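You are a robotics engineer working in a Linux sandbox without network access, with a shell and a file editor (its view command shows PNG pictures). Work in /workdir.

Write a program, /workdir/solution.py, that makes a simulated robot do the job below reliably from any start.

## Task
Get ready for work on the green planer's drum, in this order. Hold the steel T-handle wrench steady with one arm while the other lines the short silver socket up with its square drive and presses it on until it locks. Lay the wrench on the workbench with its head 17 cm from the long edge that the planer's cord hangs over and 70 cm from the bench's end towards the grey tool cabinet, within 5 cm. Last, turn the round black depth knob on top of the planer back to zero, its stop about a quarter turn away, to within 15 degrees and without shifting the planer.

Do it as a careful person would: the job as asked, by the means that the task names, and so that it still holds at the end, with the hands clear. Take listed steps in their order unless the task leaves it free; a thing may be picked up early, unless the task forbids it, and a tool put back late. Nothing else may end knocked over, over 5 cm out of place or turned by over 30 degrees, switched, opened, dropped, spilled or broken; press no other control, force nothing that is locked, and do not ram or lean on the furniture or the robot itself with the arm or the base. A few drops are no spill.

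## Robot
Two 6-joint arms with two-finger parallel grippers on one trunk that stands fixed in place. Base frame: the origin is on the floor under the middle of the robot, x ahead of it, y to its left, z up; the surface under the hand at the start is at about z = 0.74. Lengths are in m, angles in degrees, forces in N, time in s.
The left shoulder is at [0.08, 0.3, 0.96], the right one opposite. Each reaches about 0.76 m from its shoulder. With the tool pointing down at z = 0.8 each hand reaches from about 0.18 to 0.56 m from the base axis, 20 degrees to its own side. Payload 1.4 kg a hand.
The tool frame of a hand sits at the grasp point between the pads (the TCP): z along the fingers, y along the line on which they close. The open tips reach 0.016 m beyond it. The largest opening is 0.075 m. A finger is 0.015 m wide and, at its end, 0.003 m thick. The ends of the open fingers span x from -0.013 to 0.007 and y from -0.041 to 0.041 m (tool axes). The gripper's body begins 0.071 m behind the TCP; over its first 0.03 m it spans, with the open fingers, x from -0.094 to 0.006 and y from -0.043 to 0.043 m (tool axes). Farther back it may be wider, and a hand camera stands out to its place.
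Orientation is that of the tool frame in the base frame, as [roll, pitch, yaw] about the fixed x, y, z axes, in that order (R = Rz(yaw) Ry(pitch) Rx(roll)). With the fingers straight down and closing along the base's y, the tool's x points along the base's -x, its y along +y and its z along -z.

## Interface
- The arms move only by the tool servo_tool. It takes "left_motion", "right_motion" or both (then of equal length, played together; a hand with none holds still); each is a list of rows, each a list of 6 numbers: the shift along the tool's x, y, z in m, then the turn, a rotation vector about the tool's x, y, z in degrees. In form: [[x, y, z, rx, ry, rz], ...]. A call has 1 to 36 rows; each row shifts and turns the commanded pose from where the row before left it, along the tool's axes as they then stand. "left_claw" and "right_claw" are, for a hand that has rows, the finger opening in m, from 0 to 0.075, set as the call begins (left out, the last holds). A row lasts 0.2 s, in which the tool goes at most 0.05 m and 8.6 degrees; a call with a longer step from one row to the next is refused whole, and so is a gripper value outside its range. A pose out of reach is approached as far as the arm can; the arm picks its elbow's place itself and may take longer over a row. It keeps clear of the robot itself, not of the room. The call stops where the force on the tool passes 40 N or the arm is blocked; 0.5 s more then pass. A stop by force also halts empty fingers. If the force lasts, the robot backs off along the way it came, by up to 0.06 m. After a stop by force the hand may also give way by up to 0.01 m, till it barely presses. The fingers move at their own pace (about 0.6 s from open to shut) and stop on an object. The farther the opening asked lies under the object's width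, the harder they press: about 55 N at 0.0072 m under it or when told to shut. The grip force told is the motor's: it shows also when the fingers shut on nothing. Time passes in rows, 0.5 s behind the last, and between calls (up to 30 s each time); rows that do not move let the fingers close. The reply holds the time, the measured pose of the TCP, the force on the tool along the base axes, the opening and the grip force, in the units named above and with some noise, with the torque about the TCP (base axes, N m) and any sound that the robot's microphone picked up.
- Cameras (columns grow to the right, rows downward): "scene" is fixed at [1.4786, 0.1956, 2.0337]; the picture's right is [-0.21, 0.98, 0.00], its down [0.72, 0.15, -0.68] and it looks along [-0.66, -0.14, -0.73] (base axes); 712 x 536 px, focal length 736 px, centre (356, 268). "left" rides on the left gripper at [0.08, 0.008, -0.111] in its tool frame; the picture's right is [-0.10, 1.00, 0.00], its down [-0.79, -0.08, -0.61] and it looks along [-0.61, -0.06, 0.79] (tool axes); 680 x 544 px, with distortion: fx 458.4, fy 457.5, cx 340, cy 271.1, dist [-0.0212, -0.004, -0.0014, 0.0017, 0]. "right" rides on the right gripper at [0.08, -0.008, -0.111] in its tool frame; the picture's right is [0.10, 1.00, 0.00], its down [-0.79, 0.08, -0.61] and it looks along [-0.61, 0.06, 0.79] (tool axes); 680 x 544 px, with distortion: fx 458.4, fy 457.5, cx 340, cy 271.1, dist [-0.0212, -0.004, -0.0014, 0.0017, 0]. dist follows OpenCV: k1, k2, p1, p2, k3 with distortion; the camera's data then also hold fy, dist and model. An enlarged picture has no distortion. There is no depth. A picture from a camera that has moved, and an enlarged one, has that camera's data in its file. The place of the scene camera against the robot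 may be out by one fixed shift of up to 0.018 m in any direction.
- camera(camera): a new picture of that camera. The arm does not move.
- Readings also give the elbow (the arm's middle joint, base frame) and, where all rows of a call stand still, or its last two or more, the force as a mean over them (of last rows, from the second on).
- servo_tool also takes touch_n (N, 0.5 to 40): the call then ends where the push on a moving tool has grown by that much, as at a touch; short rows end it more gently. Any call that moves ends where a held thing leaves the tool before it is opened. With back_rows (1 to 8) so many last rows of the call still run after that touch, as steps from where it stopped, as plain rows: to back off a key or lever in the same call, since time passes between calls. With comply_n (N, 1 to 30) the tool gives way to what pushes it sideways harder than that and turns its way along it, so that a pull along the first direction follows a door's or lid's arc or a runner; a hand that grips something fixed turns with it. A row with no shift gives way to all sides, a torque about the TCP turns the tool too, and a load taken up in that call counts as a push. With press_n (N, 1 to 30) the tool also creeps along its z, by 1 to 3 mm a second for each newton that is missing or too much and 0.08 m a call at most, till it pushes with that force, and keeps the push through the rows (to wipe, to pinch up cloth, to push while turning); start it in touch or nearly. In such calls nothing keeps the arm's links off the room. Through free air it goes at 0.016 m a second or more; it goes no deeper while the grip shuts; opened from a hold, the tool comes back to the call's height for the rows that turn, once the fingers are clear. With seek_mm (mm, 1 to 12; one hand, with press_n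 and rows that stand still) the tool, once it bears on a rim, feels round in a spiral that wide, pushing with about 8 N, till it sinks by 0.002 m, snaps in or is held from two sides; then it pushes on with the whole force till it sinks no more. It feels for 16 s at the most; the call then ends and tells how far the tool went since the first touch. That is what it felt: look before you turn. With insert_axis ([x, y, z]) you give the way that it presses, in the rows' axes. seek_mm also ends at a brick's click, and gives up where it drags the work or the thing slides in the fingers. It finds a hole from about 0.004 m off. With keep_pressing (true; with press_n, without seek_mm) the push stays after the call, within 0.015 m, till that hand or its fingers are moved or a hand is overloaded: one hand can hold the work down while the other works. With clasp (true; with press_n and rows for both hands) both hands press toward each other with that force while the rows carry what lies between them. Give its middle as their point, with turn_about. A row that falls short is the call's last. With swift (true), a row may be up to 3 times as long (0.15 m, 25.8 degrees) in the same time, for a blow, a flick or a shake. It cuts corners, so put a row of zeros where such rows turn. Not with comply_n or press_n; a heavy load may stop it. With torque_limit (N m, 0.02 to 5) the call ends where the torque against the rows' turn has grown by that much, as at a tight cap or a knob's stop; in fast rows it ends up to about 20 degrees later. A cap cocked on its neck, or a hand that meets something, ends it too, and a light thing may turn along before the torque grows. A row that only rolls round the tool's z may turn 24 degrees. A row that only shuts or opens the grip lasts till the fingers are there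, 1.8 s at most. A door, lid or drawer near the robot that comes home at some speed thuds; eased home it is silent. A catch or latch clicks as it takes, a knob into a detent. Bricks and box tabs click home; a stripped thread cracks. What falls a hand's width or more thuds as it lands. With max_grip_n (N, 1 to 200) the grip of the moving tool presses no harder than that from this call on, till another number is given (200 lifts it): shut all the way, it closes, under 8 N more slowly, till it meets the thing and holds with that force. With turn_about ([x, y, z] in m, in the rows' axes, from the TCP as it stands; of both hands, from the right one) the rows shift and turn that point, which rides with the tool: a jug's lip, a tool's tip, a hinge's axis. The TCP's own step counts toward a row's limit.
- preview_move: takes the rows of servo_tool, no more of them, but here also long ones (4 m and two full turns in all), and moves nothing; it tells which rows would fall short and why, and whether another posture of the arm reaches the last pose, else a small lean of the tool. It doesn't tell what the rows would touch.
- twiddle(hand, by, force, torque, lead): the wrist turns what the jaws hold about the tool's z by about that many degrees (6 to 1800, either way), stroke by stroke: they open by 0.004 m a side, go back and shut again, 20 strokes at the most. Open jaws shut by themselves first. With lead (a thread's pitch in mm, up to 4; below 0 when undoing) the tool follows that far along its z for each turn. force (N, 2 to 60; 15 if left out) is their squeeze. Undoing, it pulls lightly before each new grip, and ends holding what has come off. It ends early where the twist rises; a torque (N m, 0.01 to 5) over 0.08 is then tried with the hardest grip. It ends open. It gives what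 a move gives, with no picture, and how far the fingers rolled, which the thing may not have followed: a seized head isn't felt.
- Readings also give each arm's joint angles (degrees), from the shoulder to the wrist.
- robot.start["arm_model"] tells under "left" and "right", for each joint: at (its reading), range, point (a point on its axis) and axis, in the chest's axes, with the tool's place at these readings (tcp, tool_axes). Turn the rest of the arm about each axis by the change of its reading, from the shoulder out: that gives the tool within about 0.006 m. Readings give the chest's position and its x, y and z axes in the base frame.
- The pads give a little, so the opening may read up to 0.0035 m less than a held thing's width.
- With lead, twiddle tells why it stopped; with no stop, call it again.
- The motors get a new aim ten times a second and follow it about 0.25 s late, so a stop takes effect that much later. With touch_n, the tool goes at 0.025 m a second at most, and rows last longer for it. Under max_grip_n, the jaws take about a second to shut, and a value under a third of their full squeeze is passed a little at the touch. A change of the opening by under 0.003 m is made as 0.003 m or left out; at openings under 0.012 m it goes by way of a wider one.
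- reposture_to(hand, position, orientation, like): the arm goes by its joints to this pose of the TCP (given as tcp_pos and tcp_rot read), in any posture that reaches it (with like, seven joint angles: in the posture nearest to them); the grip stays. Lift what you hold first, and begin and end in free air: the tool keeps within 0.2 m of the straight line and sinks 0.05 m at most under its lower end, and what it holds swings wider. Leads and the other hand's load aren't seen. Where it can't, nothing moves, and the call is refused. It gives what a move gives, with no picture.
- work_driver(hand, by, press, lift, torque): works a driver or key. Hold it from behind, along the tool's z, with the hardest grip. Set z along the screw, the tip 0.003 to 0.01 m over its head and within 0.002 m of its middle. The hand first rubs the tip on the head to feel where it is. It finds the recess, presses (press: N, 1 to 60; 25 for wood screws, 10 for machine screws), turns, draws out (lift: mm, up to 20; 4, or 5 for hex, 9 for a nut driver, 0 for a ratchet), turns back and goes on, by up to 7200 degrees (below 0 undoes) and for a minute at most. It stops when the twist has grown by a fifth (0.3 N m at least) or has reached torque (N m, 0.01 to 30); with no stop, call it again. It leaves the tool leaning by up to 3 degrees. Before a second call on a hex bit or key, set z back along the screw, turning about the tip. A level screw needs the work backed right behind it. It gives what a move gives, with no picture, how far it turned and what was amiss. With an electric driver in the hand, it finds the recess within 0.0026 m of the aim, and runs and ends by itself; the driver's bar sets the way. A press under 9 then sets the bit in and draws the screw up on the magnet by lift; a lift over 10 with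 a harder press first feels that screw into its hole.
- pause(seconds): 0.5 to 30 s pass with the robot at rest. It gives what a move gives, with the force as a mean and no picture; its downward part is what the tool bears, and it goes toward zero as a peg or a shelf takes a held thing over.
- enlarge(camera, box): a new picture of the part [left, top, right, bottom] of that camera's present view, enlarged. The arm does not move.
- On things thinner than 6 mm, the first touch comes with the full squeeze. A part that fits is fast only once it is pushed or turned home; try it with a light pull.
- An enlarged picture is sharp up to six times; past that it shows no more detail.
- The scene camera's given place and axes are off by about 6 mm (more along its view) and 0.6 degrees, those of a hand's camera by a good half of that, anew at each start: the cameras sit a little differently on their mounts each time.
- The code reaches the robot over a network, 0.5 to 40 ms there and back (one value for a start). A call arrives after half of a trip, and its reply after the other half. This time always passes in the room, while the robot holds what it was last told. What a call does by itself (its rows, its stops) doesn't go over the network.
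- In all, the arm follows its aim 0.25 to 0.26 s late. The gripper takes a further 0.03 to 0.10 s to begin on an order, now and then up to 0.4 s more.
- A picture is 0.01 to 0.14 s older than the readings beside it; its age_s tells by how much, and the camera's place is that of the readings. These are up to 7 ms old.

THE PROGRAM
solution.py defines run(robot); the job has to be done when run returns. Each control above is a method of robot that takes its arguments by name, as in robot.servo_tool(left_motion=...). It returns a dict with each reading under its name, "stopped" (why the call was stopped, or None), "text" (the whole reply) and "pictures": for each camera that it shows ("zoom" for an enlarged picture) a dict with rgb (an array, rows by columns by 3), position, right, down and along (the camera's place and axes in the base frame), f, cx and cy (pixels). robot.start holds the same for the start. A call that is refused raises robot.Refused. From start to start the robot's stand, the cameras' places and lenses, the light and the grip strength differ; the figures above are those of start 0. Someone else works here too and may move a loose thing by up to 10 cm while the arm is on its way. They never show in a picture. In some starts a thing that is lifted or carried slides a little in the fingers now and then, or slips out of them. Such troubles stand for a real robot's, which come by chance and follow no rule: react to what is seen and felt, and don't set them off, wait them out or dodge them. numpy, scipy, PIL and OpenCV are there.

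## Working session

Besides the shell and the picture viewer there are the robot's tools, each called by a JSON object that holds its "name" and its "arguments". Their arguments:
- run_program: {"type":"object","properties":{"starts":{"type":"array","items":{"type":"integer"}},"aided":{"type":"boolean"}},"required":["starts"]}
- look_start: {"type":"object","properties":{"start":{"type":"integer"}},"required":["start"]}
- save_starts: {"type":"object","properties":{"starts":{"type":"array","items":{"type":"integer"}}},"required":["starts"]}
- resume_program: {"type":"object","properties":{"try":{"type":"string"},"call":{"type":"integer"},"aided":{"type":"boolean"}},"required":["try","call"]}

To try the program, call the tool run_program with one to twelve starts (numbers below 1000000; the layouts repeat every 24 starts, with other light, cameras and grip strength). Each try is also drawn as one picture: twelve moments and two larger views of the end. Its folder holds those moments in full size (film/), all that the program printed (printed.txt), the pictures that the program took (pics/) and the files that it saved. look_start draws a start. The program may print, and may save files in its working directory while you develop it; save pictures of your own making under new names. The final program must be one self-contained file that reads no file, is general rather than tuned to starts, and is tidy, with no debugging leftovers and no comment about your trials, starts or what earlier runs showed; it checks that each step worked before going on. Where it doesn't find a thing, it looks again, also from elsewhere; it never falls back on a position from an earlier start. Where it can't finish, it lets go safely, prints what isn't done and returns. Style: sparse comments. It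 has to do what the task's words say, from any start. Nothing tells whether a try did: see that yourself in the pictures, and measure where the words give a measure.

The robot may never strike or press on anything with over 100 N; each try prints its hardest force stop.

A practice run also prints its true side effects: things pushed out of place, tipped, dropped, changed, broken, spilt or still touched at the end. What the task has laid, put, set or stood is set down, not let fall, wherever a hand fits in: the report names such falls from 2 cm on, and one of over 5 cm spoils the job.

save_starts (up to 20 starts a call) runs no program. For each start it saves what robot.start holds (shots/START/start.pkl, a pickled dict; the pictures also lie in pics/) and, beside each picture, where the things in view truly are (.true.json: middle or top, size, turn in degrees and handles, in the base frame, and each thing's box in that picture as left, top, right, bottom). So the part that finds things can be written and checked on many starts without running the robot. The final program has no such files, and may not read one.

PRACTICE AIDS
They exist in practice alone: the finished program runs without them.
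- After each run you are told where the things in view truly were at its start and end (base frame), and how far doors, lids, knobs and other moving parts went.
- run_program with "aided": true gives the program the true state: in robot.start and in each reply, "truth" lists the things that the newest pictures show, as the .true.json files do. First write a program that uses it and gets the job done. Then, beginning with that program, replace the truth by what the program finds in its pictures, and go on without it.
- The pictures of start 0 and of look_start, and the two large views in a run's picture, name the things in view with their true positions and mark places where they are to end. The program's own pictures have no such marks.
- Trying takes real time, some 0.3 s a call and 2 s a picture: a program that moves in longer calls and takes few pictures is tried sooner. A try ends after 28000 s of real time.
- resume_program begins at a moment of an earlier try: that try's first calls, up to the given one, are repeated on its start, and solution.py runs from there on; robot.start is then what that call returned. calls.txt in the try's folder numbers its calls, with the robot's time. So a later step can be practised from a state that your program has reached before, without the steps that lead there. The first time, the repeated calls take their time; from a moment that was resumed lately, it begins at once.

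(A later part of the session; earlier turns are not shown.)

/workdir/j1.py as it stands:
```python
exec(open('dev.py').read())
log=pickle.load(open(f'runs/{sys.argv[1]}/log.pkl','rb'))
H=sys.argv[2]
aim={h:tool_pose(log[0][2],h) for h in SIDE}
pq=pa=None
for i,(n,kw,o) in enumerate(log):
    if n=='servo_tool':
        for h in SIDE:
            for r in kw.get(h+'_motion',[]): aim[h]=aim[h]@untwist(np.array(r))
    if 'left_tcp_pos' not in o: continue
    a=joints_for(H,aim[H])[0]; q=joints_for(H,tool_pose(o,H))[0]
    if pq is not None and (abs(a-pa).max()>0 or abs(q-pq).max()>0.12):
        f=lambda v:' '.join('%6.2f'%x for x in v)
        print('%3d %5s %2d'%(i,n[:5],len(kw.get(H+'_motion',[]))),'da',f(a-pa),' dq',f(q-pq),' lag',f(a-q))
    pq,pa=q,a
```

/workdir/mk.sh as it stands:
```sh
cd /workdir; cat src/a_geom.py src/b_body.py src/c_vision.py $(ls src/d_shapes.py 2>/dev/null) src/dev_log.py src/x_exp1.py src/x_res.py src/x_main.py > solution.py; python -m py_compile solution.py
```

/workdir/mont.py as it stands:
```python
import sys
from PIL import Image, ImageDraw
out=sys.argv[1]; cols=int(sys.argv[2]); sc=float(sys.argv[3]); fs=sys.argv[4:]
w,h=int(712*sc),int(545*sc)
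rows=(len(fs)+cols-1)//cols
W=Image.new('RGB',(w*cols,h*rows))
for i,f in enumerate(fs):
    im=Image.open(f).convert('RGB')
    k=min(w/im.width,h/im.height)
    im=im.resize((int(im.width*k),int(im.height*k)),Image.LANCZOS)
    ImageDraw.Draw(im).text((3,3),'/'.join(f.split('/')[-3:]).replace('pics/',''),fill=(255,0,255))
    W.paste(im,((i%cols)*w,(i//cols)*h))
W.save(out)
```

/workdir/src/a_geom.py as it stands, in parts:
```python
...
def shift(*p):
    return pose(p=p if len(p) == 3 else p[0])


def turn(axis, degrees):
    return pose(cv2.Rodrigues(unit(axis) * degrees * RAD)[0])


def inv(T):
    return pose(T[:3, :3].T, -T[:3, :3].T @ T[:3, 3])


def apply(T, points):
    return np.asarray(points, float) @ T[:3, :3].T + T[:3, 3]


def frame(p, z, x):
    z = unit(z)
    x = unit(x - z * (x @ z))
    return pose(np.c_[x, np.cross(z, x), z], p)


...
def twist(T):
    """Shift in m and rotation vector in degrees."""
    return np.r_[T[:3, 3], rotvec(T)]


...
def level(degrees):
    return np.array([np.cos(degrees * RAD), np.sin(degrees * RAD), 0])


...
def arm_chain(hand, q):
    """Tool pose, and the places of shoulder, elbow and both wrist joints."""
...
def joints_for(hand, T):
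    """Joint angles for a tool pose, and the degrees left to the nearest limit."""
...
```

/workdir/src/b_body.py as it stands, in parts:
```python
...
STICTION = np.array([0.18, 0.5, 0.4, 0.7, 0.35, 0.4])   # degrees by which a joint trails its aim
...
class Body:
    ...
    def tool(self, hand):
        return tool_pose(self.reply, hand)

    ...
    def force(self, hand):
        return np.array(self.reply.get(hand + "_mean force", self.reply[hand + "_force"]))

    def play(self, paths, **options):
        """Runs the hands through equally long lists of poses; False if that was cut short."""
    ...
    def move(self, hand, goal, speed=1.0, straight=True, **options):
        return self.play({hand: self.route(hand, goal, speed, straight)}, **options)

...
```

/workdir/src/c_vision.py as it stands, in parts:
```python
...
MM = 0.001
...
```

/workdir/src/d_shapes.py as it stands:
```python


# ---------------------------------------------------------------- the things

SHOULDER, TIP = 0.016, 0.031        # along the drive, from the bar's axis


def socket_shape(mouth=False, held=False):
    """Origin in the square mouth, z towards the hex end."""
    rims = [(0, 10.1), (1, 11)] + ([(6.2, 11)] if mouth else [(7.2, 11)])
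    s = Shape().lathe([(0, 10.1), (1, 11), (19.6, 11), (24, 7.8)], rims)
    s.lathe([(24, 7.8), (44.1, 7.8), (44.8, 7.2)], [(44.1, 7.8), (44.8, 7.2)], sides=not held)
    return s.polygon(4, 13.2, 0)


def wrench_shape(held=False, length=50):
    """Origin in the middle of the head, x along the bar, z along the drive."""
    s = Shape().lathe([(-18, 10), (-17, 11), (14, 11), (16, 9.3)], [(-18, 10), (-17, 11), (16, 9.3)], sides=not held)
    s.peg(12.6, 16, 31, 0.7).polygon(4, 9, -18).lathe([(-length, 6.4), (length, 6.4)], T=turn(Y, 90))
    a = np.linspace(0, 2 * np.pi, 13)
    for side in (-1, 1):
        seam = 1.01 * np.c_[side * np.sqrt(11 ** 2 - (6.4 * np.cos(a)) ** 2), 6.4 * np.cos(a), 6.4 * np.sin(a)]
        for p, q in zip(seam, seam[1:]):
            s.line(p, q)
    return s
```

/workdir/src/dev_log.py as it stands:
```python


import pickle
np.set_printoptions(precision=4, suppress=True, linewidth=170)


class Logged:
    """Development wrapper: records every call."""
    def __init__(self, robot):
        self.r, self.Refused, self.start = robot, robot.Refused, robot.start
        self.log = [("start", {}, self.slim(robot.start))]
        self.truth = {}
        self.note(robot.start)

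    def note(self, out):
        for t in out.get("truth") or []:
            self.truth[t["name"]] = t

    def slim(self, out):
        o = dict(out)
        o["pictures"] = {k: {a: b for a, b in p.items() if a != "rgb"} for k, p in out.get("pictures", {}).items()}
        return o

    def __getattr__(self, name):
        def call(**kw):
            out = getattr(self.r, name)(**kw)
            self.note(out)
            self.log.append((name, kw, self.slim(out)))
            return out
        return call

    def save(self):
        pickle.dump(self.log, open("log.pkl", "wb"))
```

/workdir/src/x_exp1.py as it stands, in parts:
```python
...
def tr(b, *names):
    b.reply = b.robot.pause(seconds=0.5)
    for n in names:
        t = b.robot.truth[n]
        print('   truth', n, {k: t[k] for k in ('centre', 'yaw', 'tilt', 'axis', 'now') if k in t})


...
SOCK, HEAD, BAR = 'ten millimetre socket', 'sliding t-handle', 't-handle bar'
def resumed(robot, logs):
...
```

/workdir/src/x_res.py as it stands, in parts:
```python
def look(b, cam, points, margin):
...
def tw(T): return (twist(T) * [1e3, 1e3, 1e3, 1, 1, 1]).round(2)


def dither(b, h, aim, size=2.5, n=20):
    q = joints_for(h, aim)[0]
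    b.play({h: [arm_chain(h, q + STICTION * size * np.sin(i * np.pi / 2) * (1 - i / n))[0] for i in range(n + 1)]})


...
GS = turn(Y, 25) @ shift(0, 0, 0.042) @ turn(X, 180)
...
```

```bash
cd /workdir; head -16 runs/012_start0/printed.txt; ls runs/012_start0/pics/*zoom.png; python mont.py view/a.png 4 0.68 $(ls runs/012_start0/pics/*zoom.png | tail -10 | sed -n '1p;3p;5p;9p;2p;4p;6p;10p')
```

```text
[(np.float64(0.0030451376875444912), np.float64(1.0380696614715432)), (np.float64(0.0220368292777016), np.float64(4.153111709568413))]
{'left': array([-0.3239, -0.02  , -0.0086, -0.0205,  0.1094, -0.    ]), 'right': array([ 0.2528,  0.0126, -0.0628,  0.0284, -0.0152, -0.0107])}
4 [ 0.05  0.44 23.99  0.02 -0.38 -0.01] W [ 0.06  0.03  0.39  0.03 -0.01 -0.1 ] [-0.7  5.4 -0.1] [-3.6 -3.4 -1.8]
     {'stopped': None, 'time_s': 150.8} [-0.19  0.15 -0.35 -0.03  0.19 -0.12]
8 [ 0.07  0.08 22.04  0.08 -0.57  0.13] W [ 0.48  0.17  1.13 -0.04 -0.01 -0.22] [-0.1  8.2  0.4] [-0.6 -7.2 -4.1]
     {'stopped': None, 'time_s': 152.1} [-0.34  0.2  -0.43  0.01  0.24 -0.11]
12 [-0.31  0.52 19.92  0.12 -0.76  0.36] W [ 0.89  0.22  1.87 -0.08  0.08 -0.45] [ 3.8  9.9 -2.1] [ -4.  -11.1  -0.4]
     {'stopped': None, 'time_s': 153.5} [-0.51  0.12 -0.5   0.14  0.17 -0.12]
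16 [-0.25  0.19 17.49  0.15 -0.92  0.94] W [ 1.73  0.27  2.74  0.    0.16 -0.74] [ 1.9 13.5 -2.5] [ -2.9 -13.4  -1.7]
     {'stopped': None, 'time_s': 154.8} [-0.73  0.14 -0.35 -0.05  0.06 -0.44]
20 [-0.46 -0.35 15.01 -0.44 -1.36  1.03] W [ 2.4  -0.89  3.79  0.43  0.36 -0.43] [ 3.8 16.6 -2.3] [ -2.4 -16.3  -5.1]
     {'stopped': None, 'time_s': 156.2} [-0.91  0.16 -0.47  0.86  0.13  0.01]
24 [-0.33 -0.8  13.45 -0.53 -1.78  0.81] W [ 2.99 -0.76  4.3   0.36  0.45 -0.56] [ 0.4 21.  -0.7] [ -1.5 -18.9  -4.8]
     {'stopped': None, 'time_s': 157.6} [-1.03  0.18 -0.58  0.99  0.3   0.45]
28 [-0.95 -0.39 10.85 -0.5  -2.08  0.39] W [ 3.88 -0.93  5.29  0.38  0.67 -0.25] [ 2.6 24.5 -2. ] [ -2.1 -21.8  -3. ]
     {'stopped': None, 'time_s': 158.9} [-1.25  0.23 -0.58  0.65  0.17  0.28]
runs/012_start0/pics/138_zoom.png
runs/012_start0/pics/139_zoom.png
runs/012_start0/pics/144_zoom.png
runs/012_start0/pics/145_zoom.png
runs/012_start0/pics/151_zoom.png
runs/012_start0/pics/152_zoom.png
runs/012_start0/pics/157_zoom.png
runs/012_start0/pics/158_zoom.png
runs/012_start0/pics/160_zoom.png
runs/012_start0/pics/161_zoom.png
```

View /workdir/view/a.png

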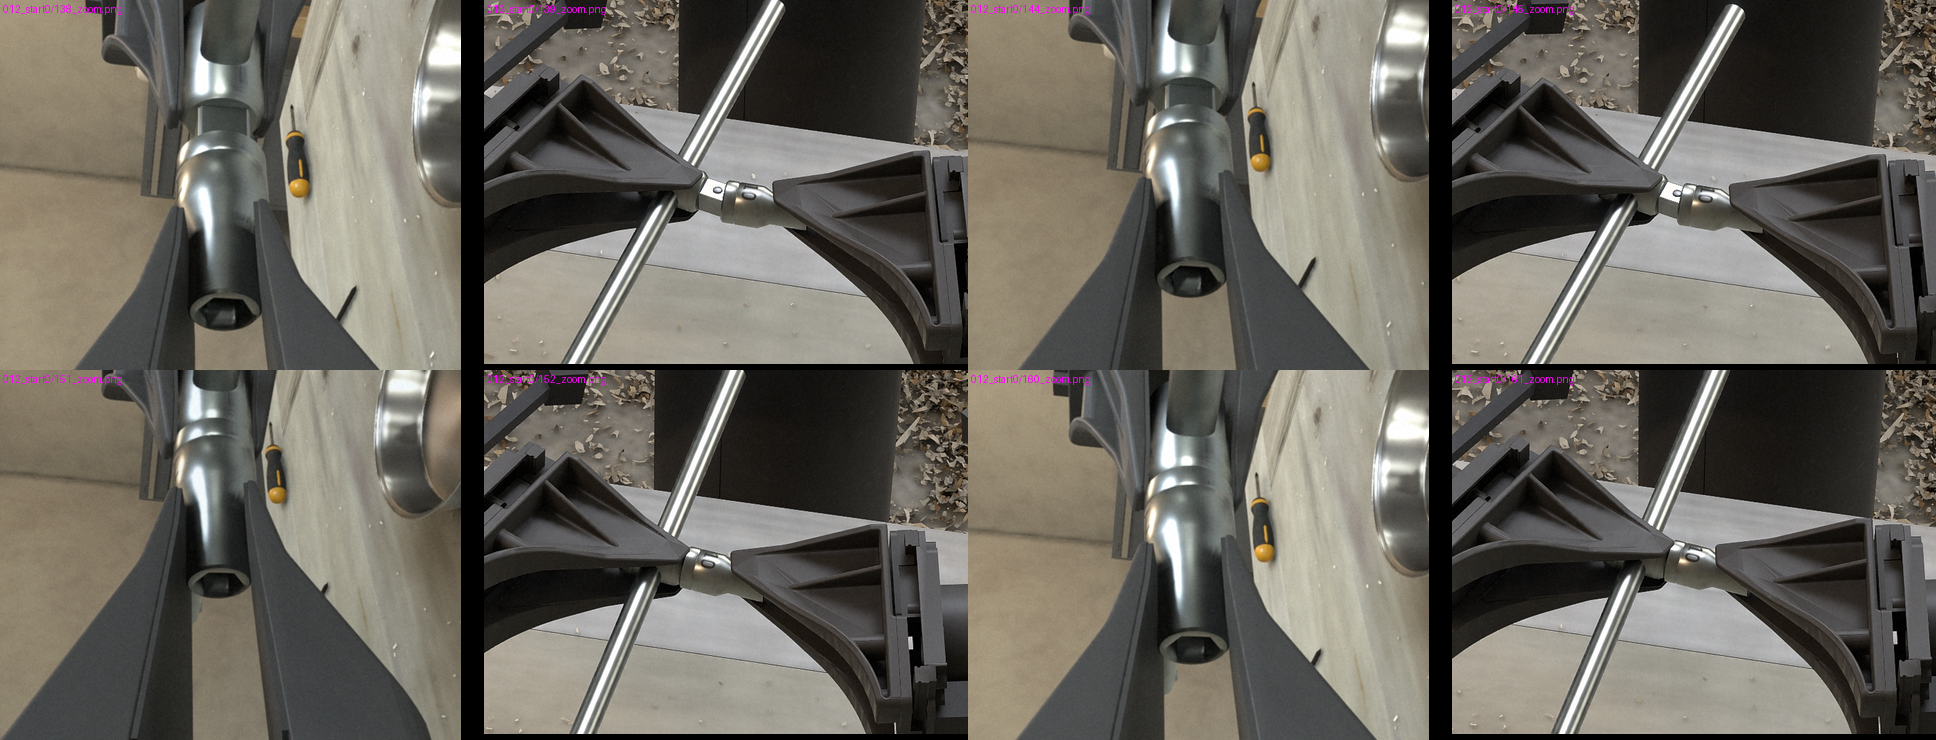

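```bash
cd /workdir; python - <<'E'
import pickle
for run in ('010_start0','012_start0'):
    log=pickle.load(open(f'runs/{run}/log.pkl','rb'))
    for i,(n,kw,o) in enumerate(log):
        T={t['name']:t for t in o.get('truth') or []}
        if 'ten millimetre socket' in T and 't-handle bar' in T and 'sliding t-handle' in T and i%2==0:
            print(run,i,n,*[{k:v for k,v in T[m].items() if k in('centre','yaw','tilt','axis','size')} for m in('ten millimetre socket','sliding t-handle','t-handle bar')])
print(T['ten millimetre socket'],T['sliding t-handle'])
E
```

```text
010_start0 0 start {'centre': [0.499, 0.072, 0.923], 'size': [0.022, 0.022, 0.044], 'yaw': -4.0, 'tilt': 89} {'centre': [0.477, 0.007, 0.918], 'size': [0.022, 0.022, 0.048], 'yaw': -11.0, 'tilt': 92} {'centre': [0.473, 0.001, 0.918], 'axis': [0.98, -0.2, -0.04]}
010_start0 2 servo_tool {'centre': [0.501, 0.08, 0.924], 'size': [0.022, 0.022, 0.044], 'yaw': -3.0, 'tilt': 89} {'centre': [0.476, 0.01, 0.924], 'size': [0.022, 0.022, 0.048], 'yaw': -11.0, 'tilt': 92} {'centre': [0.473, 0.003, 0.924], 'axis': [0.98, -0.2, -0.04]}
010_start0 4 enlarge {'centre': [0.501, 0.082, 0.926], 'size': [0.022, 0.022, 0.044], 'yaw': -4.0, 'tilt': 90} {'centre': [0.476, 0.01, 0.924], 'size': [0.022, 0.022, 0.048], 'yaw': -11.0, 'tilt': 92} {'centre': [0.473, 0.003, 0.924], 'axis': [0.98, -0.2, -0.04]}
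010_start0 6 servo_tool {'centre': [0.489, 0.065, 0.925], 'size': [0.022, 0.022, 0.044], 'yaw': -3.0, 'tilt': 90} {'centre': [0.476, 0.01, 0.924], 'size': [0.022, 0.022, 0.048], 'yaw': -11.0, 'tilt': 92} {'centre': [0.473, 0.004, 0.924], 'axis': [0.98, -0.2, -0.04]}
010_start0 8 servo_tool {'centre': [0.489, 0.063, 0.927], 'size': [0.022, 0.022, 0.044], 'yaw': -2.0, 'tilt': 92} {'centre': [0.476, 0.01, 0.924], 'size': [0.022, 0.022, 0.048], 'yaw': -11.0, 'tilt': 92} {'centre': [0.473, 0.004, 0.924], 'axis': [0.98, -0.2, -0.04]}
010_start0 10 enlarge {'centre': [0.486, 0.058, 0.92], 'size': [0.022, 0.022, 0.044], 'yaw': -3.0, 'tilt': 92} {'centre': [0.476, 0.01, 0.924], 'size': [0.022, 0.022, 0.048], 'yaw': -11.0, 'tilt': 92} {'centre': [0.472, 0.004, 0.924], 'axis': [0.98, -0.2, -0.04]}
010_start0 12 servo_tool {'centre': [0.481, 0.057, 0.918], 'size': [0.022, 0.022, 0.044], 'yaw': -5.0, 'tilt': 91} {'centre': [0.476, 0.01, 0.924], 'size': [0.022, 0.022, 0.048], 'yaw': -11.0, 'tilt': 92} {'centre': [0.472, 0.004, 0.924], 'axis': [0.98, -0.2, -0.04]}
010_start0 14 enlarge {'centre': [0.482, 0.058, 0.922], 'size': [0.022, 0.022, 0.044], 'yaw': -6.0, 'tilt': 91} {'centre': [0.475, 0.01, 0.924], 'size': [0.022, 0.022, 0.048], 'yaw': -11.0, 'tilt': 92} {'centre': [0.472, 0.004, 0.924], 'axis': [0.98, -0.2, -0.04]}
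010_start0 16 servo_tool {'centre': [0.484, 0.058, 0.929], 'size': [0.022, 0.022, 0.044], 'yaw': -5.0, 'tilt': 92} {'centre': [0.475, 0.01, 0.924], 'size': [0.022, 0.022, 0.048], 'yaw': -11.0, 'tilt': 92} {'centre': [0.472, 0.004, 0.924], 'axis': [0.98, -0.2, -0.04]}
010_start0 18 enlarge {'centre': [0.483, 0.059, 0.923], 'size': [0.022, 0.022, 0.044], 'yaw': -5.0, 'tilt': 92} {'centre': [0.475, 0.01, 0.924], 'size': [0.022, 0.022, 0.048], 'yaw': -11.0, 'tilt': 92} {'centre': [0.472, 0.004, 0.924], 'axis': [0.98, -0.2, -0.04]}
010_start0 20 servo_tool {'centre': [0.482, 0.059, 0.916], 'size': [0.022, 0.022, 0.044], 'yaw': -6.0, 'tilt': 91} {'centre': [0.475, 0.01, 0.924], 'size': [0.022, 0.022, 0.048], 'yaw': -11.0, 'tilt': 92} {'centre': [0.472, 0.004, 0.924], 'axis': [0.98, -0.2, -0.04]}
010_start0 22 enlarge {'centre': [0.482, 0.059, 0.92], 'size': [0.022, 0.022, 0.044], 'yaw': -7.0, 'tilt': 91} {'centre': [0.475, 0.01, 0.924], 'size': [0.022, 0.022, 0.048], 'yaw': -11.0, 'tilt': 92} {'centre': [0.472, 0.004, 0.924], 'axis': [0.98, -0.2, -0.04]}
010_start0 24 servo_tool {'centre': [0.483, 0.058, 0.92], 'size': [0.022, 0.022, 0.044], 'yaw': -7.0, 'tilt': 91} {'centre': [0.475, 0.01, 0.924], 'size': [0.022, 0.022, 0.048], 'yaw': -11.0, 'tilt': 92} {'centre': [0.472, 0.004, 0.924], 'axis': [0.98, -0.2, -0.04]}
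010_start0 26 servo_tool {'centre': [0.482, 0.056, 0.92], 'size': [0.022, 0.022, 0.044], 'yaw': -7.0, 'tilt': 90} {'centre': [0.475, 0.01, 0.924], 'size': [0.022, 0.022, 0.048], 'yaw': -11.0, 'tilt': 92} {'centre': [0.472, 0.004, 0.924], 'axis': [0.98, -0.2, -0.04]}
010_start0 28 servo_tool {'centre': [0.483, 0.056, 0.92], 'size': [0.022, 0.022, 0.044], 'yaw': -6.0, 'tilt': 90} {'centre': [0.475, 0.01, 0.924], 'size': [0.022, 0.022, 0.048], 'yaw': -11.0, 'tilt': 92} {'centre': [0.472, 0.004, 0.924], 'axis': [0.98, -0.2, -0.04]}
010_start0 30 servo_tool {'centre': [0.484, 0.053, 0.92], 'size': [0.022, 0.022, 0.044], 'yaw': -6.0, 'tilt': 90} {'centre': [0.477, 0.008, 0.924], 'size': [0.022, 0.022, 0.048], 'yaw': -12.0, 'tilt': 92} {'centre': [0.474, 0.001, 0.924], 'axis': [0.98, -0.2, -0.04]}
010_start0 32 servo_tool {'centre': [0.486, 0.051, 0.92], 'size': [0.022, 0.022, 0.044], 'yaw': -5.0, 'tilt': 90} {'centre': [0.479, 0.005, 0.923], 'size': [0.022, 0.022, 0.048], 'yaw': -12.0, 'tilt': 92} {'centre': [0.476, -0.001, 0.924], 'axis': [0.98, -0.21, -0.04]}
010_start0 34 servo_tool {'centre': [0.487, 0.049, 0.92], 'size': [0.022, 0.022, 0.044], 'yaw': -5.0, 'tilt': 90} {'centre': [0.48, 0.003, 0.923], 'size': [0.022, 0.022, 0.048], 'yaw': -12.0, 'tilt': 92} {'centre': [0.477, -0.003, 0.924], 'axis': [0.98, -0.21, -0.04]}
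010_start0 36 servo_tool {'centre': [0.489, 0.046, 0.92], 'size': [0.022, 0.022, 0.044], 'yaw': -4.0, 'tilt': 90} {'centre': [0.482, 0.0, 0.923], 'size': [0.022, 0.022, 0.048], 'yaw': -13.0, 'tilt': 92} {'centre': [0.479, -0.006, 0.924], 'axis': [0.97, -0.22, -0.04]}
010_start0 38 servo_tool {'centre': [0.491, 0.044, 0.92], 'size': [0.022, 0.022, 0.044], 'yaw': -3.0, 'tilt': 90} {'centre': [0.484, -0.002, 0.923], 'size': [0.022, 0.022, 0.048], 'yaw': -13.0, 'tilt': 92} {'centre': [0.481, -0.008, 0.924], 'axis': [0.97, -0.23, -0.04]}
012_start0 0 start {'centre': [0.483, 0.049, 0.923], 'size': [0.022, 0.022, 0.044], 'yaw': -1.0, 'tilt': 91} {'centre': [0.478, 0.008, 0.924], 'size': [0.022, 0.022, 0.048], 'yaw': -12.0, 'tilt': 92} {'centre': [0.475, 0.002, 0.924], 'axis': [0.98, -0.21, -0.03]}
012_start0 2 enlarge {'centre': [0.483, 0.049, 0.923], 'size': [0.022, 0.022, 0.044], 'yaw': -1.0, 'tilt': 91} {'centre': [0.478, 0.008, 0.924], 'size': [0.022, 0.022, 0.048], 'yaw': -12.0, 'tilt': 92} {'centre': [0.475, 0.002, 0.924], 'axis': [0.98, -0.21, -0.03]}
012_start0 4 servo_tool {'centre': [0.484, 0.049, 0.923], 'size': [0.022, 0.022, 0.044], 'yaw': -1.0, 'tilt': 91} {'centre': [0.479, 0.007, 0.924], 'size': [0.022, 0.022, 0.048], 'yaw': -12.0, 'tilt': 92} {'centre': [0.475, 0.001, 0.924], 'axis': [0.98, -0.21, -0.03]}
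012_start0 6 servo_tool {'centre': [0.483, 0.048, 0.923], 'size': [0.022, 0.022, 0.044], 'yaw': -2.0, 'tilt': 91} {'centre': [0.479, 0.008, 0.924], 'size': [0.022, 0.022, 0.048], 'yaw': -12.0, 'tilt': 92} {'centre': [0.475, 0.002, 0.924], 'axis': [0.98, -0.21, -0.02]}
012_start0 8 enlarge {'centre': [0.483, 0.048, 0.923], 'size': [0.022, 0.022, 0.044], 'yaw': -2.0, 'tilt': 91} {'centre': [0.479, 0.008, 0.924], 'size': [0.022, 0.022, 0.048], 'yaw': -12.0, 'tilt': 92} {'centre': [0.475, 0.002, 0.924], 'axis': [0.98, -0.21, -0.02]}
012_start0 10 servo_tool {'centre': [0.483, 0.047, 0.921], 'size': [0.022, 0.022, 0.044], 'yaw': -2.0, 'tilt': 91} {'centre': [0.478, 0.008, 0.922], 'size': [0.022, 0.022, 0.048], 'yaw': -12.0, 'tilt': 92} {'centre': [0.475, 0.002, 0.922], 'axis': [0.98, -0.21, -0.02]}
012_start0 12 servo_tool {'centre': [0.476, 0.04, 0.92], 'size': [0.022, 0.022, 0.044], 'yaw': -7.0, 'tilt': 92} {'centre': [0.472, 0.01, 0.921], 'size': [0.022, 0.022, 0.048], 'yaw': -7.0, 'tilt': 92} {'centre': [0.47, 0.003, 0.922], 'axis': [0.99, -0.12, -0.05]}
012_start0 14 enlarge {'centre': [0.476, 0.04, 0.92], 'size': [0.022, 0.022, 0.044], 'yaw': -7.0, 'tilt': 92} {'centre': [0.472, 0.01, 0.921], 'size': [0.022, 0.022, 0.048], 'yaw': -7.0, 'tilt': 92} {'centre': [0.47, 0.003, 0.922], 'axis': [0.99, -0.12, -0.05]}
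012_start0 16 servo_tool {'centre': [0.476, 0.04, 0.923], 'size': [0.022, 0.022, 0.044], 'yaw': -7.0, 'tilt': 92} {'centre': [0.472, 0.01, 0.924], 'size': [0.022, 0.022, 0.048], 'yaw': -7.0, 'tilt': 92} {'centre': [0.47, 0.003, 0.924], 'axis': [0.99, -0.12, -0.05]}
012_start0 18 enlarge {'centre': [0.476, 0.04, 0.923], 'size': [0.022, 0.022, 0.044], 'yaw': -7.0, 'tilt': 92} {'centre': [0.472, 0.01, 0.924], 'size': [0.022, 0.022, 0.048], 'yaw': -7.0, 'tilt': 92} {'centre': [0.47, 0.003, 0.924], 'axis': [0.99, -0.12, -0.05]}
012_start0 20 servo_tool {'centre': [0.477, 0.04, 0.923], 'size': [0.022, 0.022, 0.044], 'yaw': -7.0, 'tilt': 92} {'centre': [0.473, 0.01, 0.924], 'size': [0.022, 0.022, 0.048], 'yaw': -7.0, 'tilt': 92} {'centre': [0.47, 0.003, 0.924], 'axis': [0.99, -0.12, -0.05]}
012_start0 22 enlarge {'centre': [0.477, 0.04, 0.923], 'size': [0.022, 0.022, 0.044], 'yaw': -7.0, 'tilt': 92} {'centre': [0.473, 0.01, 0.924], 'size': [0.022, 0.022, 0.048], 'yaw': -7.0, 'tilt': 92} {'centre': [0.47, 0.003, 0.924], 'axis': [0.99, -0.12, -0.05]}
{'name': 'ten millimetre socket', 'centre': [0.477, 0.04, 0.923], 'size': [0.022, 0.022, 0.044], 'yaw': -7.0, 'tilt': 92, 'foot_top_z': [0.911, 0.935]} {'name': 'sliding t-handle', 'centre': [0.473, 0.01, 0.924], 'size': [0.022, 0.022, 0.048], 'yaw': -7.0, 'tilt': 92, 'foot_top_z': [0.912, 0.936]}
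```

```bash
cd /workdir; cat > src/x_main.py <<'E'

def main(robot):
    b = resumed(robot, [('006_start0', 86), ('010_start0', 17), ('011_start0', 8)])
    rng = np.random.default_rng(1)
    S_in = GS @ shift(-0.0157, 0, 0.0046) @ turn(Y, 2) @ turn(Z, -11)
    m = apply(b.tool('left') @ S_in, [0, 0, 0.002])
    b.move('left', shift(m) @ turn(Z, -10) @ shift(-m) @ b.aim['left'], speed=0.2)
    b.move('left', shift(-0.004 * level(78)) @ b.aim['left'], speed=0.2)
    dither(b, 'right', b.aim['right'], 2, 12)
    dither(b, 'left', b.aim['left'], 2, 12)
    tr(b, SOCK, HEAD)
    W = frame(apply(b.tool('left') @ S_in, [0, 0, 0]), level(78), level(-12)) @ shift(0, 0, -0.026)
    S_in = inv(b.tool('left')) @ W @ shift(0, 0, 0.026)
    W_in = inv(b.tool('right')) @ W
    rel = lambda: inv(b.tool('right') @ W_in) @ b.tool('left') @ S_in
    look(b, 'left', [apply(W, [0, 0, 0]), apply(W, [0, 0, 0.065])], 0.018)
    look(b, 'scene', [apply(W, [0, 0, 0.03])], 0.04)
    print(b.force('left'), b.force('right'))
    A0 = shift(0.012 * level(78)) @ b.tool('left')
    b.move('left', A0, speed=0.3)
    dither(b, 'right', b.aim['right'], 2, 12)
    for k in range(3):
        dither(b, 'left', b.aim['left'], 2, 12)
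        print('zero', tw(rel()))
        e = twist(rel())[:3] - [0, 0, 0.036]
        b.move('left', shift(-W[:3, :3] @ e) @ b.aim['left'])
    A0 = b.aim['left']
    def circle(A, radii, depths, per=8):
        qs = [joints_for('left', shift(W[:3, :3] @ (np.r_[r * level(360 * i / per)[:2], -d])) @ A)[0] for i, (r, d) in enumerate(zip(radii, depths))]
        v = np.gradient(qs, axis=0)
        qs = qs + STICTION * np.tanh(v / 0.03)
        b.play({'left': [arm_chain('left', q)[0] for q in qs]})
    trials = [(0, 0, 0, .001), (2, 0, 0, .001), (-2, 0, 0, .001), (0, 2, 0, .001), (0, -2, 0, .001)] + [(0, 0, r, .003) for r in (0, 4, 8, 12, -4, -8, -12)]
    trials += [(x, y, 0, .004) for x, y in ((3, 0), (-3, 0), (0, 3), (0, -3), (2, 2), (-2, -2))]
    for x, y, r, R in trials:
        A = W @ shift(x * MM, y * MM, 0) @ turn(Z, r) @ inv(W) @ A0
        b.move('left', A, speed=0.5)
        dither(b, 'left', A, 2, 12)
        before = tw(rel())
        n = 36
        circle(A, np.linspace(R, 0.0005, n), np.minimum(np.linspace(0, 0.03, n), 0.015))
        print((x, y, r, R), 'before', before[[0, 1, 2, 5]], 'after', tw(rel())[[0, 1, 2, 5]], b.force('left')[1], b.force('right')[1])
        b.move('left', shift(W[:3, :3] @ np.r_[0, 0, 0.006]) @ A, speed=0.3)
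E
sh mk.sh
```

```text
(no output)
```

{"name": "resume_program", "arguments": {"try": "011_start0", "call": 111, "aided": true}}

```text
start 0: the program ran to its end; ended at 408 s after 87 calls; force stops 0; side effects: t handle is still touched; socket is still touched; picture: runs/013_start0/film.png
truly, at the start (base frame, m): sliding t-handle middle [0.543, -0.157, 0.781], turned -45.0 degrees; workbench middle top [0.55, 0.03, 0.74], turned -90.0 degrees; planer depth knob middle [0.633, 0.222, 0.814], turned to 90.0 degrees (shut 0.0, open 240.0); ten millimetre socket middle [0.47, -0.3, 0.762], turned -90.0 degrees; try square middle [0.381, 0.384, 0.744], turned 48.0 degrees; t-handle bar middle [0.543, -0.154, 0.788], slid to -0.0 (shut 0.115, open -0.111); steel parts dish middle [0.55, -0.15, 0.761], turned -90.0 degrees; electric planer middle [0.624, 0.358, 0.813], turned -89.0 degrees; planer front shoe middle [0.633, 0.228, 0.744], slid to 0.0007 (shut 0.0, open 0.002); wax tin lid middle [0.55, -0.65, 0.767], turned -90.0 degrees; wax tin middle [0.55, -0.65, 0.755], turned -90.0 degrees; clamp bolt middle [0.698, 0.049, 0.745], turned -64.0 degrees
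truly, at the end (base frame, m): sliding t-handle middle [0.477, 0.009, 0.923], turned -12.0 degrees; workbench middle top [0.55, 0.03, 0.74], turned -90.0 degrees; planer depth knob middle [0.634, 0.221, 0.814], turned to 89.8 degrees (shut 0.0, open 240.0); t-handle bar middle [0.474, 0.002, 0.923], slid to 0.0005 (shut 0.115, open -0.111); ten millimetre socket middle [0.485, 0.06, 0.921], turned -8.0 degrees; steel parts dish middle [0.556, -0.149, 0.761], turned -86.0 degrees; planer front shoe middle [0.634, 0.227, 0.744], slid to 0.0007 (shut 0.0, open 0.002); clamp bolt middle [0.698, 0.049, 0.745], turned -64.0 degrees; second clamp plate middle [0.632, 0.283, 0.785], turned 91.0 degrees; planer drum middle [0.632, 0.289, 0.765], turned to 4.3 degrees (shut 0.0, open 360.0); try square middle [0.384, 0.386, 0.744], turned 48.0 degrees; planer trigger middle [0.63, 0.367, 0.842], slid to -0.0 (shut 0.0, open 0.007); electric planer middle [0.624, 0.358, 0.813], turned -89.0 degrees
truly, parts that move: planer depth knob turns from 0 (shut) to 240 (open) degrees: 90 at the start, 89.8 to 90 on the way, 89.8 at the end; t-handle bar slides from 115 (shut) to -111 (open) mm: -0 at the start, -0 to 0.5 on the way, 0.5 at the end; planer front shoe slides from 0 (shut) to 2 (open) mm: 0.7 at the start, 0.7 to 0.7 on the way, 0.7 at the end; planer drum turns from 0 (shut) to 360 (open) degrees: 2.3 at the start, 2.3 to 4.3 on the way, 4.3 at the end; planer trigger slides from 0 (shut) to 7 (open) mm: -0 at the start, -0 to -0 on the way, -0 at the end
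[(np.float64(0.0030451376875444912), np.float64(1.0380696614715432)), (np.float64(0.0220368292777016), np.float64(4.153111709568413))]
   truth ten millimetre socket {'centre': [0.485, 0.044, 0.924], 'yaw': -11.0, 'tilt': 91}
   truth sliding t-handle {'centre': [0.477, 0.008, 0.925], 'yaw': -12.0, 'tilt': 92}
[-2.69  0.74  0.63] [-0.34 -0.21 -2.36]
zero [ 0.56  1.35 35.72  0.38  0.24 -0.04]
zero [ 1.1  -2.2  35.49  0.32  0.29 -0.04]
zero [-0.18  1.35 35.75  0.48  0.53  0.1 ]
(0, 0, 0, 0.001) before [-0.17  1.2  36.15  0.32] after [ 1.01  1.59 33.04  0.1 ] 2.0 -1.9
(2, 0, 0, 0.001) before [ 2.08  1.82 38.32  0.59] after [ 2.73  1.49 33.03 -0.02] 2.9 -2.0
(-2, 0, 0, 0.001) before [-1.98  2.81 38.43  0.73] after [-0.37  1.95 32.76  0.29] 2.3 -2.7
(0, 2, 0, 0.001) before [-0.23  3.92 38.47  0.58] after [ 0.85  2.73 33.03  0.22] 2.5 -3.2
(0, -2, 0, 0.001) before [-0.19 -3.17 38.59  0.12] after [ 0.77 -2.55 33.31 -0.46] 2.9 -2.2
(0, 0, 0, 0.003) before [-0.82  4.19 37.65  0.8 ] after [ 0.42  0.84 32.94  0.12] 1.9 -2.0
(0, 0, 4, 0.003) before [-0.14  5.1  39.23  4.94] after [ 1.68 -0.85 33.09  3.36] 3.4 -2.4
(0, 0, 8, 0.003) before [ 1.88  2.56 39.44  8.64] after [ 2.49 -0.01 33.08  7.62] 2.0 -2.3
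(0, 0, 12, 0.003) before [ 1.84  4.37 39.47 12.5 ] after [ 1.24  3.85 33.07 12.16] 3.0 -1.2
(0, 0, -4, 0.003) before [-0.    2.6  37.58 -3.65] after [ 1.86 -0.62 33.23 -4.75] 2.0 -2.1
(0, 0, -8, 0.003) before [-0.62  2.34 39.21 -8.09] after [ 1.59  2.19 32.87 -8.31] 2.7 -3.2
(0, 0, -12, 0.003) before [ -0.32   2.51  38.88 -11.99] after [  2.07   1.72  32.96 -12.12] 2.5 -1.9
(3, 0, 0, 0.004) before [ 3.66  3.67 37.78  0.44] after [ 4.87  0.74 32.9  -0.07] 2.1 -3.4
(-3, 0, 0, 0.004) before [-2.69  3.53 38.68  0.34] after [-2.22  0.32 32.82  0.24] 3.1 -3.4
(0, 3, 0, 0.004) before [-0.6   6.25 38.64  0.83] after [ 0.84  1.31 33.46 -0.49] 2.3 -2.1
(0, -3, 0, 0.004) before [-0.05 -4.21 38.4  -0.19] after [ 1.86 -3.08 33.65 -0.48] 1.8 -2.5
(2, 2, 0, 0.004) before [ 3.01  1.31 38.33 -0.12] after [ 2.89  3.32 33.45 -0.05] 3.3 -2.5
(-2, -2, 0, 0.004) before [-1.09  3.71 38.1   1.  ] after [-3.61 -0.35 32.02 -0.15] 3.4 -2.1
```

```bash
cd /workdir; cat runs/013_start0/printed.txt
```

```text
[(np.float64(0.0030451376875444912), np.float64(1.0380696614715432)), (np.float64(0.0220368292777016), np.float64(4.153111709568413))]
   truth ten millimetre socket {'centre': [0.485, 0.044, 0.924], 'yaw': -11.0, 'tilt': 91}
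   truth sliding t-handle {'centre': [0.477, 0.008, 0.925], 'yaw': -12.0, 'tilt': 92}
[-2.69  0.74  0.63] [-0.34 -0.21 -2.36]
zero [ 0.56  1.35 35.72  0.38  0.24 -0.04]
zero [ 1.1  -2.2  35.49  0.32  0.29 -0.04]
zero [-0.18  1.35 35.75  0.48  0.53  0.1 ]
(0, 0, 0, 0.001) before [-0.17  1.2  36.15  0.32] after [ 1.01  1.59 33.04  0.1 ] 2.0 -1.9
(2, 0, 0, 0.001) before [ 2.08  1.82 38.32  0.59] after [ 2.73  1.49 33.03 -0.02] 2.9 -2.0
(-2, 0, 0, 0.001) before [-1.98  2.81 38.43  0.73] after [-0.37  1.95 32.76  0.29] 2.3 -2.7
(0, 2, 0, 0.001) before [-0.23  3.92 38.47  0.58] after [ 0.85  2.73 33.03  0.22] 2.5 -3.2
(0, -2, 0, 0.001) before [-0.19 -3.17 38.59  0.12] after [ 0.77 -2.55 33.31 -0.46] 2.9 -2.2
(0, 0, 0, 0.003) before [-0.82  4.19 37.65  0.8 ] after [ 0.42  0.84 32.94  0.12] 1.9 -2.0
(0, 0, 4, 0.003) before [-0.14  5.1  39.23  4.94] after [ 1.68 -0.85 33.09  3.36] 3.4 -2.4
(0, 0, 8, 0.003) before [ 1.88  2.56 39.44  8.64] after [ 2.49 -0.01 33.08  7.62] 2.0 -2.3
(0, 0, 12, 0.003) before [ 1.84  4.37 39.47 12.5 ] after [ 1.24  3.85 33.07 12.16] 3.0 -1.2
(0, 0, -4, 0.003) before [-0.    2.6  37.58 -3.65] after [ 1.86 -0.62 33.23 -4.75] 2.0 -2.1
(0, 0, -8, 0.003) before [-0.62  2.34 39.21 -8.09] after [ 1.59  2.19 32.87 -8.31] 2.7 -3.2
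(0, 0, -12, 0.003) before [ -0.32   2.51  38.88 -11.99] after [  2.07   1.72  32.96 -12.12] 2.5 -1.9
(3, 0, 0, 0.004) before [ 3.66  3.67 37.78  0.44] after [ 4.87  0.74 32.9  -0.07] 2.1 -3.4
(-3, 0, 0, 0.004) before [-2.69  3.53 38.68  0.34] after [-2.22  0.32 32.82  0.24] 3.1 -3.4
(0, 3, 0, 0.004) before [-0.6   6.25 38.64  0.83] after [ 0.84  1.31 33.46 -0.49] 2.3 -2.1
(0, -3, 0, 0.004) before [-0.05 -4.21 38.4  -0.19] after [ 1.86 -3.08 33.65 -0.48] 1.8 -2.5
(2, 2, 0, 0.004) before [ 3.01  1.31 38.33 -0.12] after [ 2.89  3.32 33.45 -0.05] 3.3 -2.5
(-2, -2, 0, 0.004) before [-1.09  3.71 38.1   1.  ] after [-3.61 -0.35 32.02 -0.15] 3.4 -2.1
```

```bash
cd /workdir; for r in runs/00[4-9]* runs/01*; do echo $r $(stat -c %y $r/printed.txt | cut -c12-19) $(stat -c %y $r/film.png | cut -c12-19) $(ls $r | tr '\n' ' '); done; python j1.py 013_start0 left | sed -n '8,40p'; python mont.py view/a.png 2 1 $(ls runs/013_start0/pics/*zoom.png | tail -2)
```

```text
runs/004_start0 13:24:08 00:00:00 calls.txt film film.png pics printed.txt solution.py
runs/005_start0 13:33:30 00:00:00 calls.txt film film.png log.pkl pics printed.txt solution.py
runs/006_start0 13:39:42 00:00:00 calls.txt film film.png log.pkl pics printed.txt solution.py
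runs/007_start0 13:45:29 00:00:00 calls.txt film film.png log.pkl pics printed.txt solution.py
runs/008_start0 13:54:24 00:00:00 calls.txt film film.png log.pkl pics printed.txt solution.py
runs/009_start0 14:06:15 00:00:00 calls.txt film film.png log.pkl printed.txt solution.py
runs/010_start0 14:09:50 00:00:00 calls.txt film film.png log.pkl pics printed.txt solution.py
runs/011_start0 14:19:08 00:00:00 calls.txt film film.png log.pkl pics printed.txt solution.py
runs/012_start0 14:22:56 00:00:00 calls.txt film film.png log.pkl pics printed.txt solution.py
runs/013_start0 14:36:34 00:00:00 calls.txt film film.png log.pkl pics printed.txt solution.py
 12 servo 13 da  -0.00   0.00   0.00  -0.00  -0.00   0.00  dq   0.08  -0.10   0.28  -1.39  -0.14  -1.39  lag   0.22  -0.32   0.50   0.45   0.25   0.21
 13 servo  1 da   0.08   0.22   0.28  -0.45   0.08   0.05  dq   0.04   0.12  -0.00  -0.65   0.02  -0.32  lag   0.25  -0.22   0.79   0.65   0.30   0.59
 14 servo 13 da  -0.00   0.00   0.00  -0.00  -0.00   0.00  dq   0.02  -0.00   0.24   1.53   0.17   1.44  lag   0.23  -0.21   0.55  -0.88   0.13  -0.85
 15 servo  1 da   0.03  -0.21  -0.04   0.26   0.03   0.02  dq   0.05   0.01  -0.01   0.04   0.05  -0.06  lag   0.21  -0.43   0.53  -0.66   0.11  -0.77
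 16 servo  1 da  -0.00   0.00  -0.00  -0.00  -0.00  -0.00  dq   0.00   0.00   0.00   0.00   0.00   0.00  lag   0.21  -0.43   0.53  -0.66   0.11  -0.77
 17 servo 13 da  -0.00   0.00   0.00  -0.00  -0.00   0.00  dq  -0.00  -0.04   0.01   0.03   0.00  -0.10  lag   0.21  -0.39   0.52  -0.68   0.11  -0.66
 18 servo 36 da  -1.90  -0.40   0.81  -2.15  -1.87  -1.07  dq  -0.70   0.29   0.53  -3.37  -1.84  -2.03  lag  -0.99  -1.08   0.80   0.53   0.08   0.29
 19 servo  3 da   2.66   0.37  -0.98   2.92   2.63   1.64  dq   1.36  -0.22  -0.08   3.61   2.11   2.60  lag   0.31  -0.50  -0.11  -0.16   0.59  -0.67
 20 servo  1 da  -0.78   0.31  -0.44  -0.44  -0.78  -0.58  dq  -0.45   0.16  -0.35  -0.64  -0.36  -0.54  lag  -0.02  -0.34  -0.20   0.04   0.18  -0.71
 21 servo 13 da  -0.00   0.00   0.00  -0.00  -0.00   0.00  dq  -0.10  -0.23  -0.74   1.53   0.02   0.56  lag   0.07  -0.12   0.54  -1.50   0.16  -1.28
 22 servo 36 da  -1.89  -0.41   0.81  -2.14  -1.87  -1.07  dq  -0.86   0.16   0.33  -2.17  -1.87  -1.19  lag  -0.95  -0.69   1.01  -1.47   0.17  -1.16
 23 servo  3 da   2.65   0.38  -0.99   2.90   2.62   1.62  dq   1.35   0.03  -0.08   1.44   2.25   0.92  lag   0.34  -0.35   0.11  -0.00   0.54  -0.45
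 24 servo  1 da  -0.72  -0.52   1.40  -1.40  -0.71  -0.53  dq  -0.31   0.03   0.69  -0.38  -0.29   0.13  lag  -0.07  -0.89   0.81  -1.03   0.12  -1.11
 25 servo 13 da  -0.00   0.00   0.00  -0.00  -0.00   0.00  dq  -0.11  -0.09   0.11  -1.17  -0.03  -1.24  lag   0.04  -0.80   0.70   0.14   0.15   0.13
 26 servo 36 da  -1.90  -0.40   0.81  -2.16  -1.88  -1.08  dq  -0.93  -0.43   0.31  -0.40  -1.81   0.04  lag  -0.94  -0.76   1.20  -1.62   0.08  -1.00
 27 servo  3 da   2.67   0.36  -0.98   2.94   2.64   1.65  dq   1.50   0.09   0.11   0.59   2.18   0.32  lag   0.23  -0.49   0.11   0.73   0.54   0.33
 28 servo  1 da  -0.79   0.65  -0.47  -0.75  -0.78  -0.58  dq  -0.44   0.10  -0.27  -0.07  -0.34  -0.14  lag  -0.11   0.06  -0.10   0.05   0.10  -0.11
 29 servo 13 da  -0.00   0.00   0.00  -0.00  -0.00   0.00  dq  -0.13   0.31  -0.59   0.83  -0.02   0.64  lag   0.02  -0.25   0.50  -0.78   0.13  -0.75
 30 servo 36 da  -1.90  -0.40   0.81  -2.16  -1.87  -1.07  dq  -0.87   0.47  -0.11  -2.76  -1.51  -2.09  lag  -1.00  -1.12   1.41  -0.18  -0.24   0.27
 31 servo  3 da   2.66   0.37  -0.98   2.92   2.63   1.64  dq   1.21  -0.03  -0.25   3.01   1.95   2.22  lag   0.45  -0.72   0.68  -0.27   0.44  -0.32
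 32 servo  1 da  -0.76  -0.64   0.25  -0.16  -0.76  -0.56  dq  -0.26  -0.24   0.06   0.05  -0.17  -0.03  lag  -0.05  -1.13   0.87  -0.48  -0.15  -0.86
 33 servo 13 da  -0.00   0.00   0.00  -0.00  -0.00   0.00  dq  -0.09  -0.78   0.03  -1.04  -0.14  -1.28  lag   0.04  -0.34   0.84   0.56  -0.01   0.42
 34 servo 36 da  -1.90  -0.41   0.81  -2.15  -1.87  -1.07  dq  -0.86   0.09   0.22  -1.11  -1.66  -0.21  lag  -0.99  -0.84   1.43  -0.48  -0.22  -0.44
 35 servo  3 da   2.66   0.37  -0.99   2.92   2.63   1.64  dq   1.35  -0.23  -0.16   4.34   2.02   2.83  lag   0.31  -0.24   0.60  -1.90   0.39  -1.63
 36 servo  1 da  -0.76   0.37   0.14  -1.07  -0.76  -0.56  dq  -0.38   0.20   0.05  -1.16  -0.39  -0.71  lag  -0.06  -0.07   0.69  -1.80   0.03  -1.48
 37 servo 13 da  -0.00   0.00   0.00  -0.00  -0.00   0.00  dq  -0.19   0.46  -0.02  -0.52  -0.08  -0.38  lag   0.13  -0.53   0.71  -1.29   0.11  -1.11
 38 servo 36 da  -1.90  -0.41   0.81  -2.08  -1.87  -1.08  dq  -0.83   0.15   0.27  -3.46  -1.69  -2.42  lag  -0.94  -1.09   1.24   0.10  -0.07   0.23
 39 servo  3 da   2.66   0.37  -0.99   2.85   2.63   1.64  dq   1.41  -0.03  -0.05   2.90   2.14   2.22  lag   0.32  -0.69   0.31   0.04   0.41  -0.34
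 40 servo  2 da  -0.76  -1.25   0.06   6.52  -0.80   1.37  dq  -0.30  -0.90  -0.15   6.81  -0.36   1.67  lag  -0.14  -1.03   0.52  -0.25  -0.02  -0.64
 41 servo 13 da  -0.00   0.00   0.00  -0.00  -0.00   0.00  dq  -0.08  -0.22  -0.29   0.85  -0.17   0.32  lag  -0.06  -0.81   0.81  -1.10   0.14  -0.96
 42 servo 36 da  -1.90  -0.27   0.91  -3.21  -1.85  -2.01  dq  -0.96  -0.19   0.18  -3.66  -1.52  -2.36  lag  -0.99  -0.89   1.53  -0.65  -0.18  -0.61
 43 servo  3 da   2.66   0.17  -1.15   4.58   2.59   3.05  dq   1.58   0.06  -0.21   3.49   2.09   2.57  lag   0.08  -0.78   0.59   0.45   0.32  -0.12
 44 servo  2 da  -0.76  -1.00  -0.18   6.01  -0.82   0.85  dq  -0.42  -0.58  -0.42   7.42  -0.39   1.80  lag  -0.26  -1.21   0.82  -0.96  -0.11  -1.08
```

View /workdir/view/a.png

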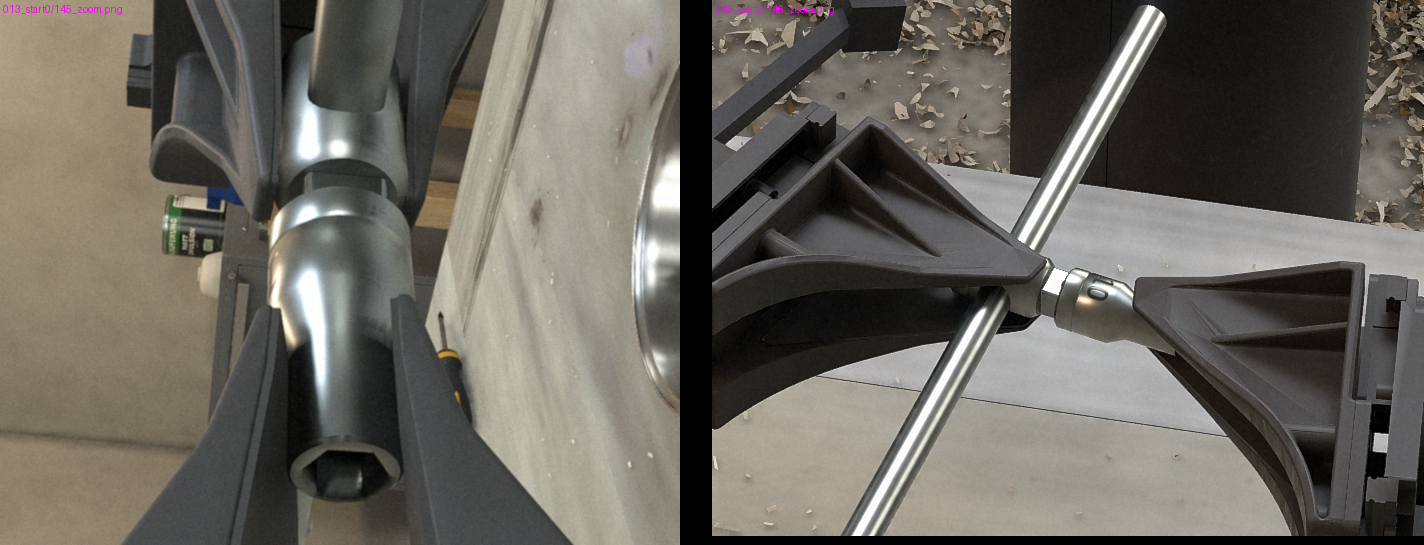

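```bash
cd /workdir; ls runs/004_start0/pics runs/005_start0/pics runs/002_start1/pics | tr '\n' ' '; python mont.py view/a.png 4 0.68 shots/{0,1,2,5}/pics/000_right.png shots/{0,1,2,5}/pics/000_left.png shots/{7,8,11,13}/pics/000_scene.png
```

```text
runs/002_start1/pics: 000_left.json 000_left.png 000_right.json 000_right.png 000_scene.json 000_scene.png  runs/004_start0/pics: 000_left.json 000_left.png 000_right.json 000_right.png 000_scene.json 000_scene.png 001_zoom.json 001_zoom.png 002_zoom.json 002_zoom.png 003_zoom.json 003_zoom.png 004_zoom.json 004_zoom.png 005_zoom.json 005_zoom.png 007_right.json 007_right.png 008_zoom.json 008_zoom.png  runs/005_start0/pics: 000_left.json 000_left.png 000_right.json 000_right.png 000_scene.json 000_scene.png 012_zoom.json 012_zoom.png 013_left.json 013_left.png 014_right.json 014_right.png 067_right.json 067_right.png 
```

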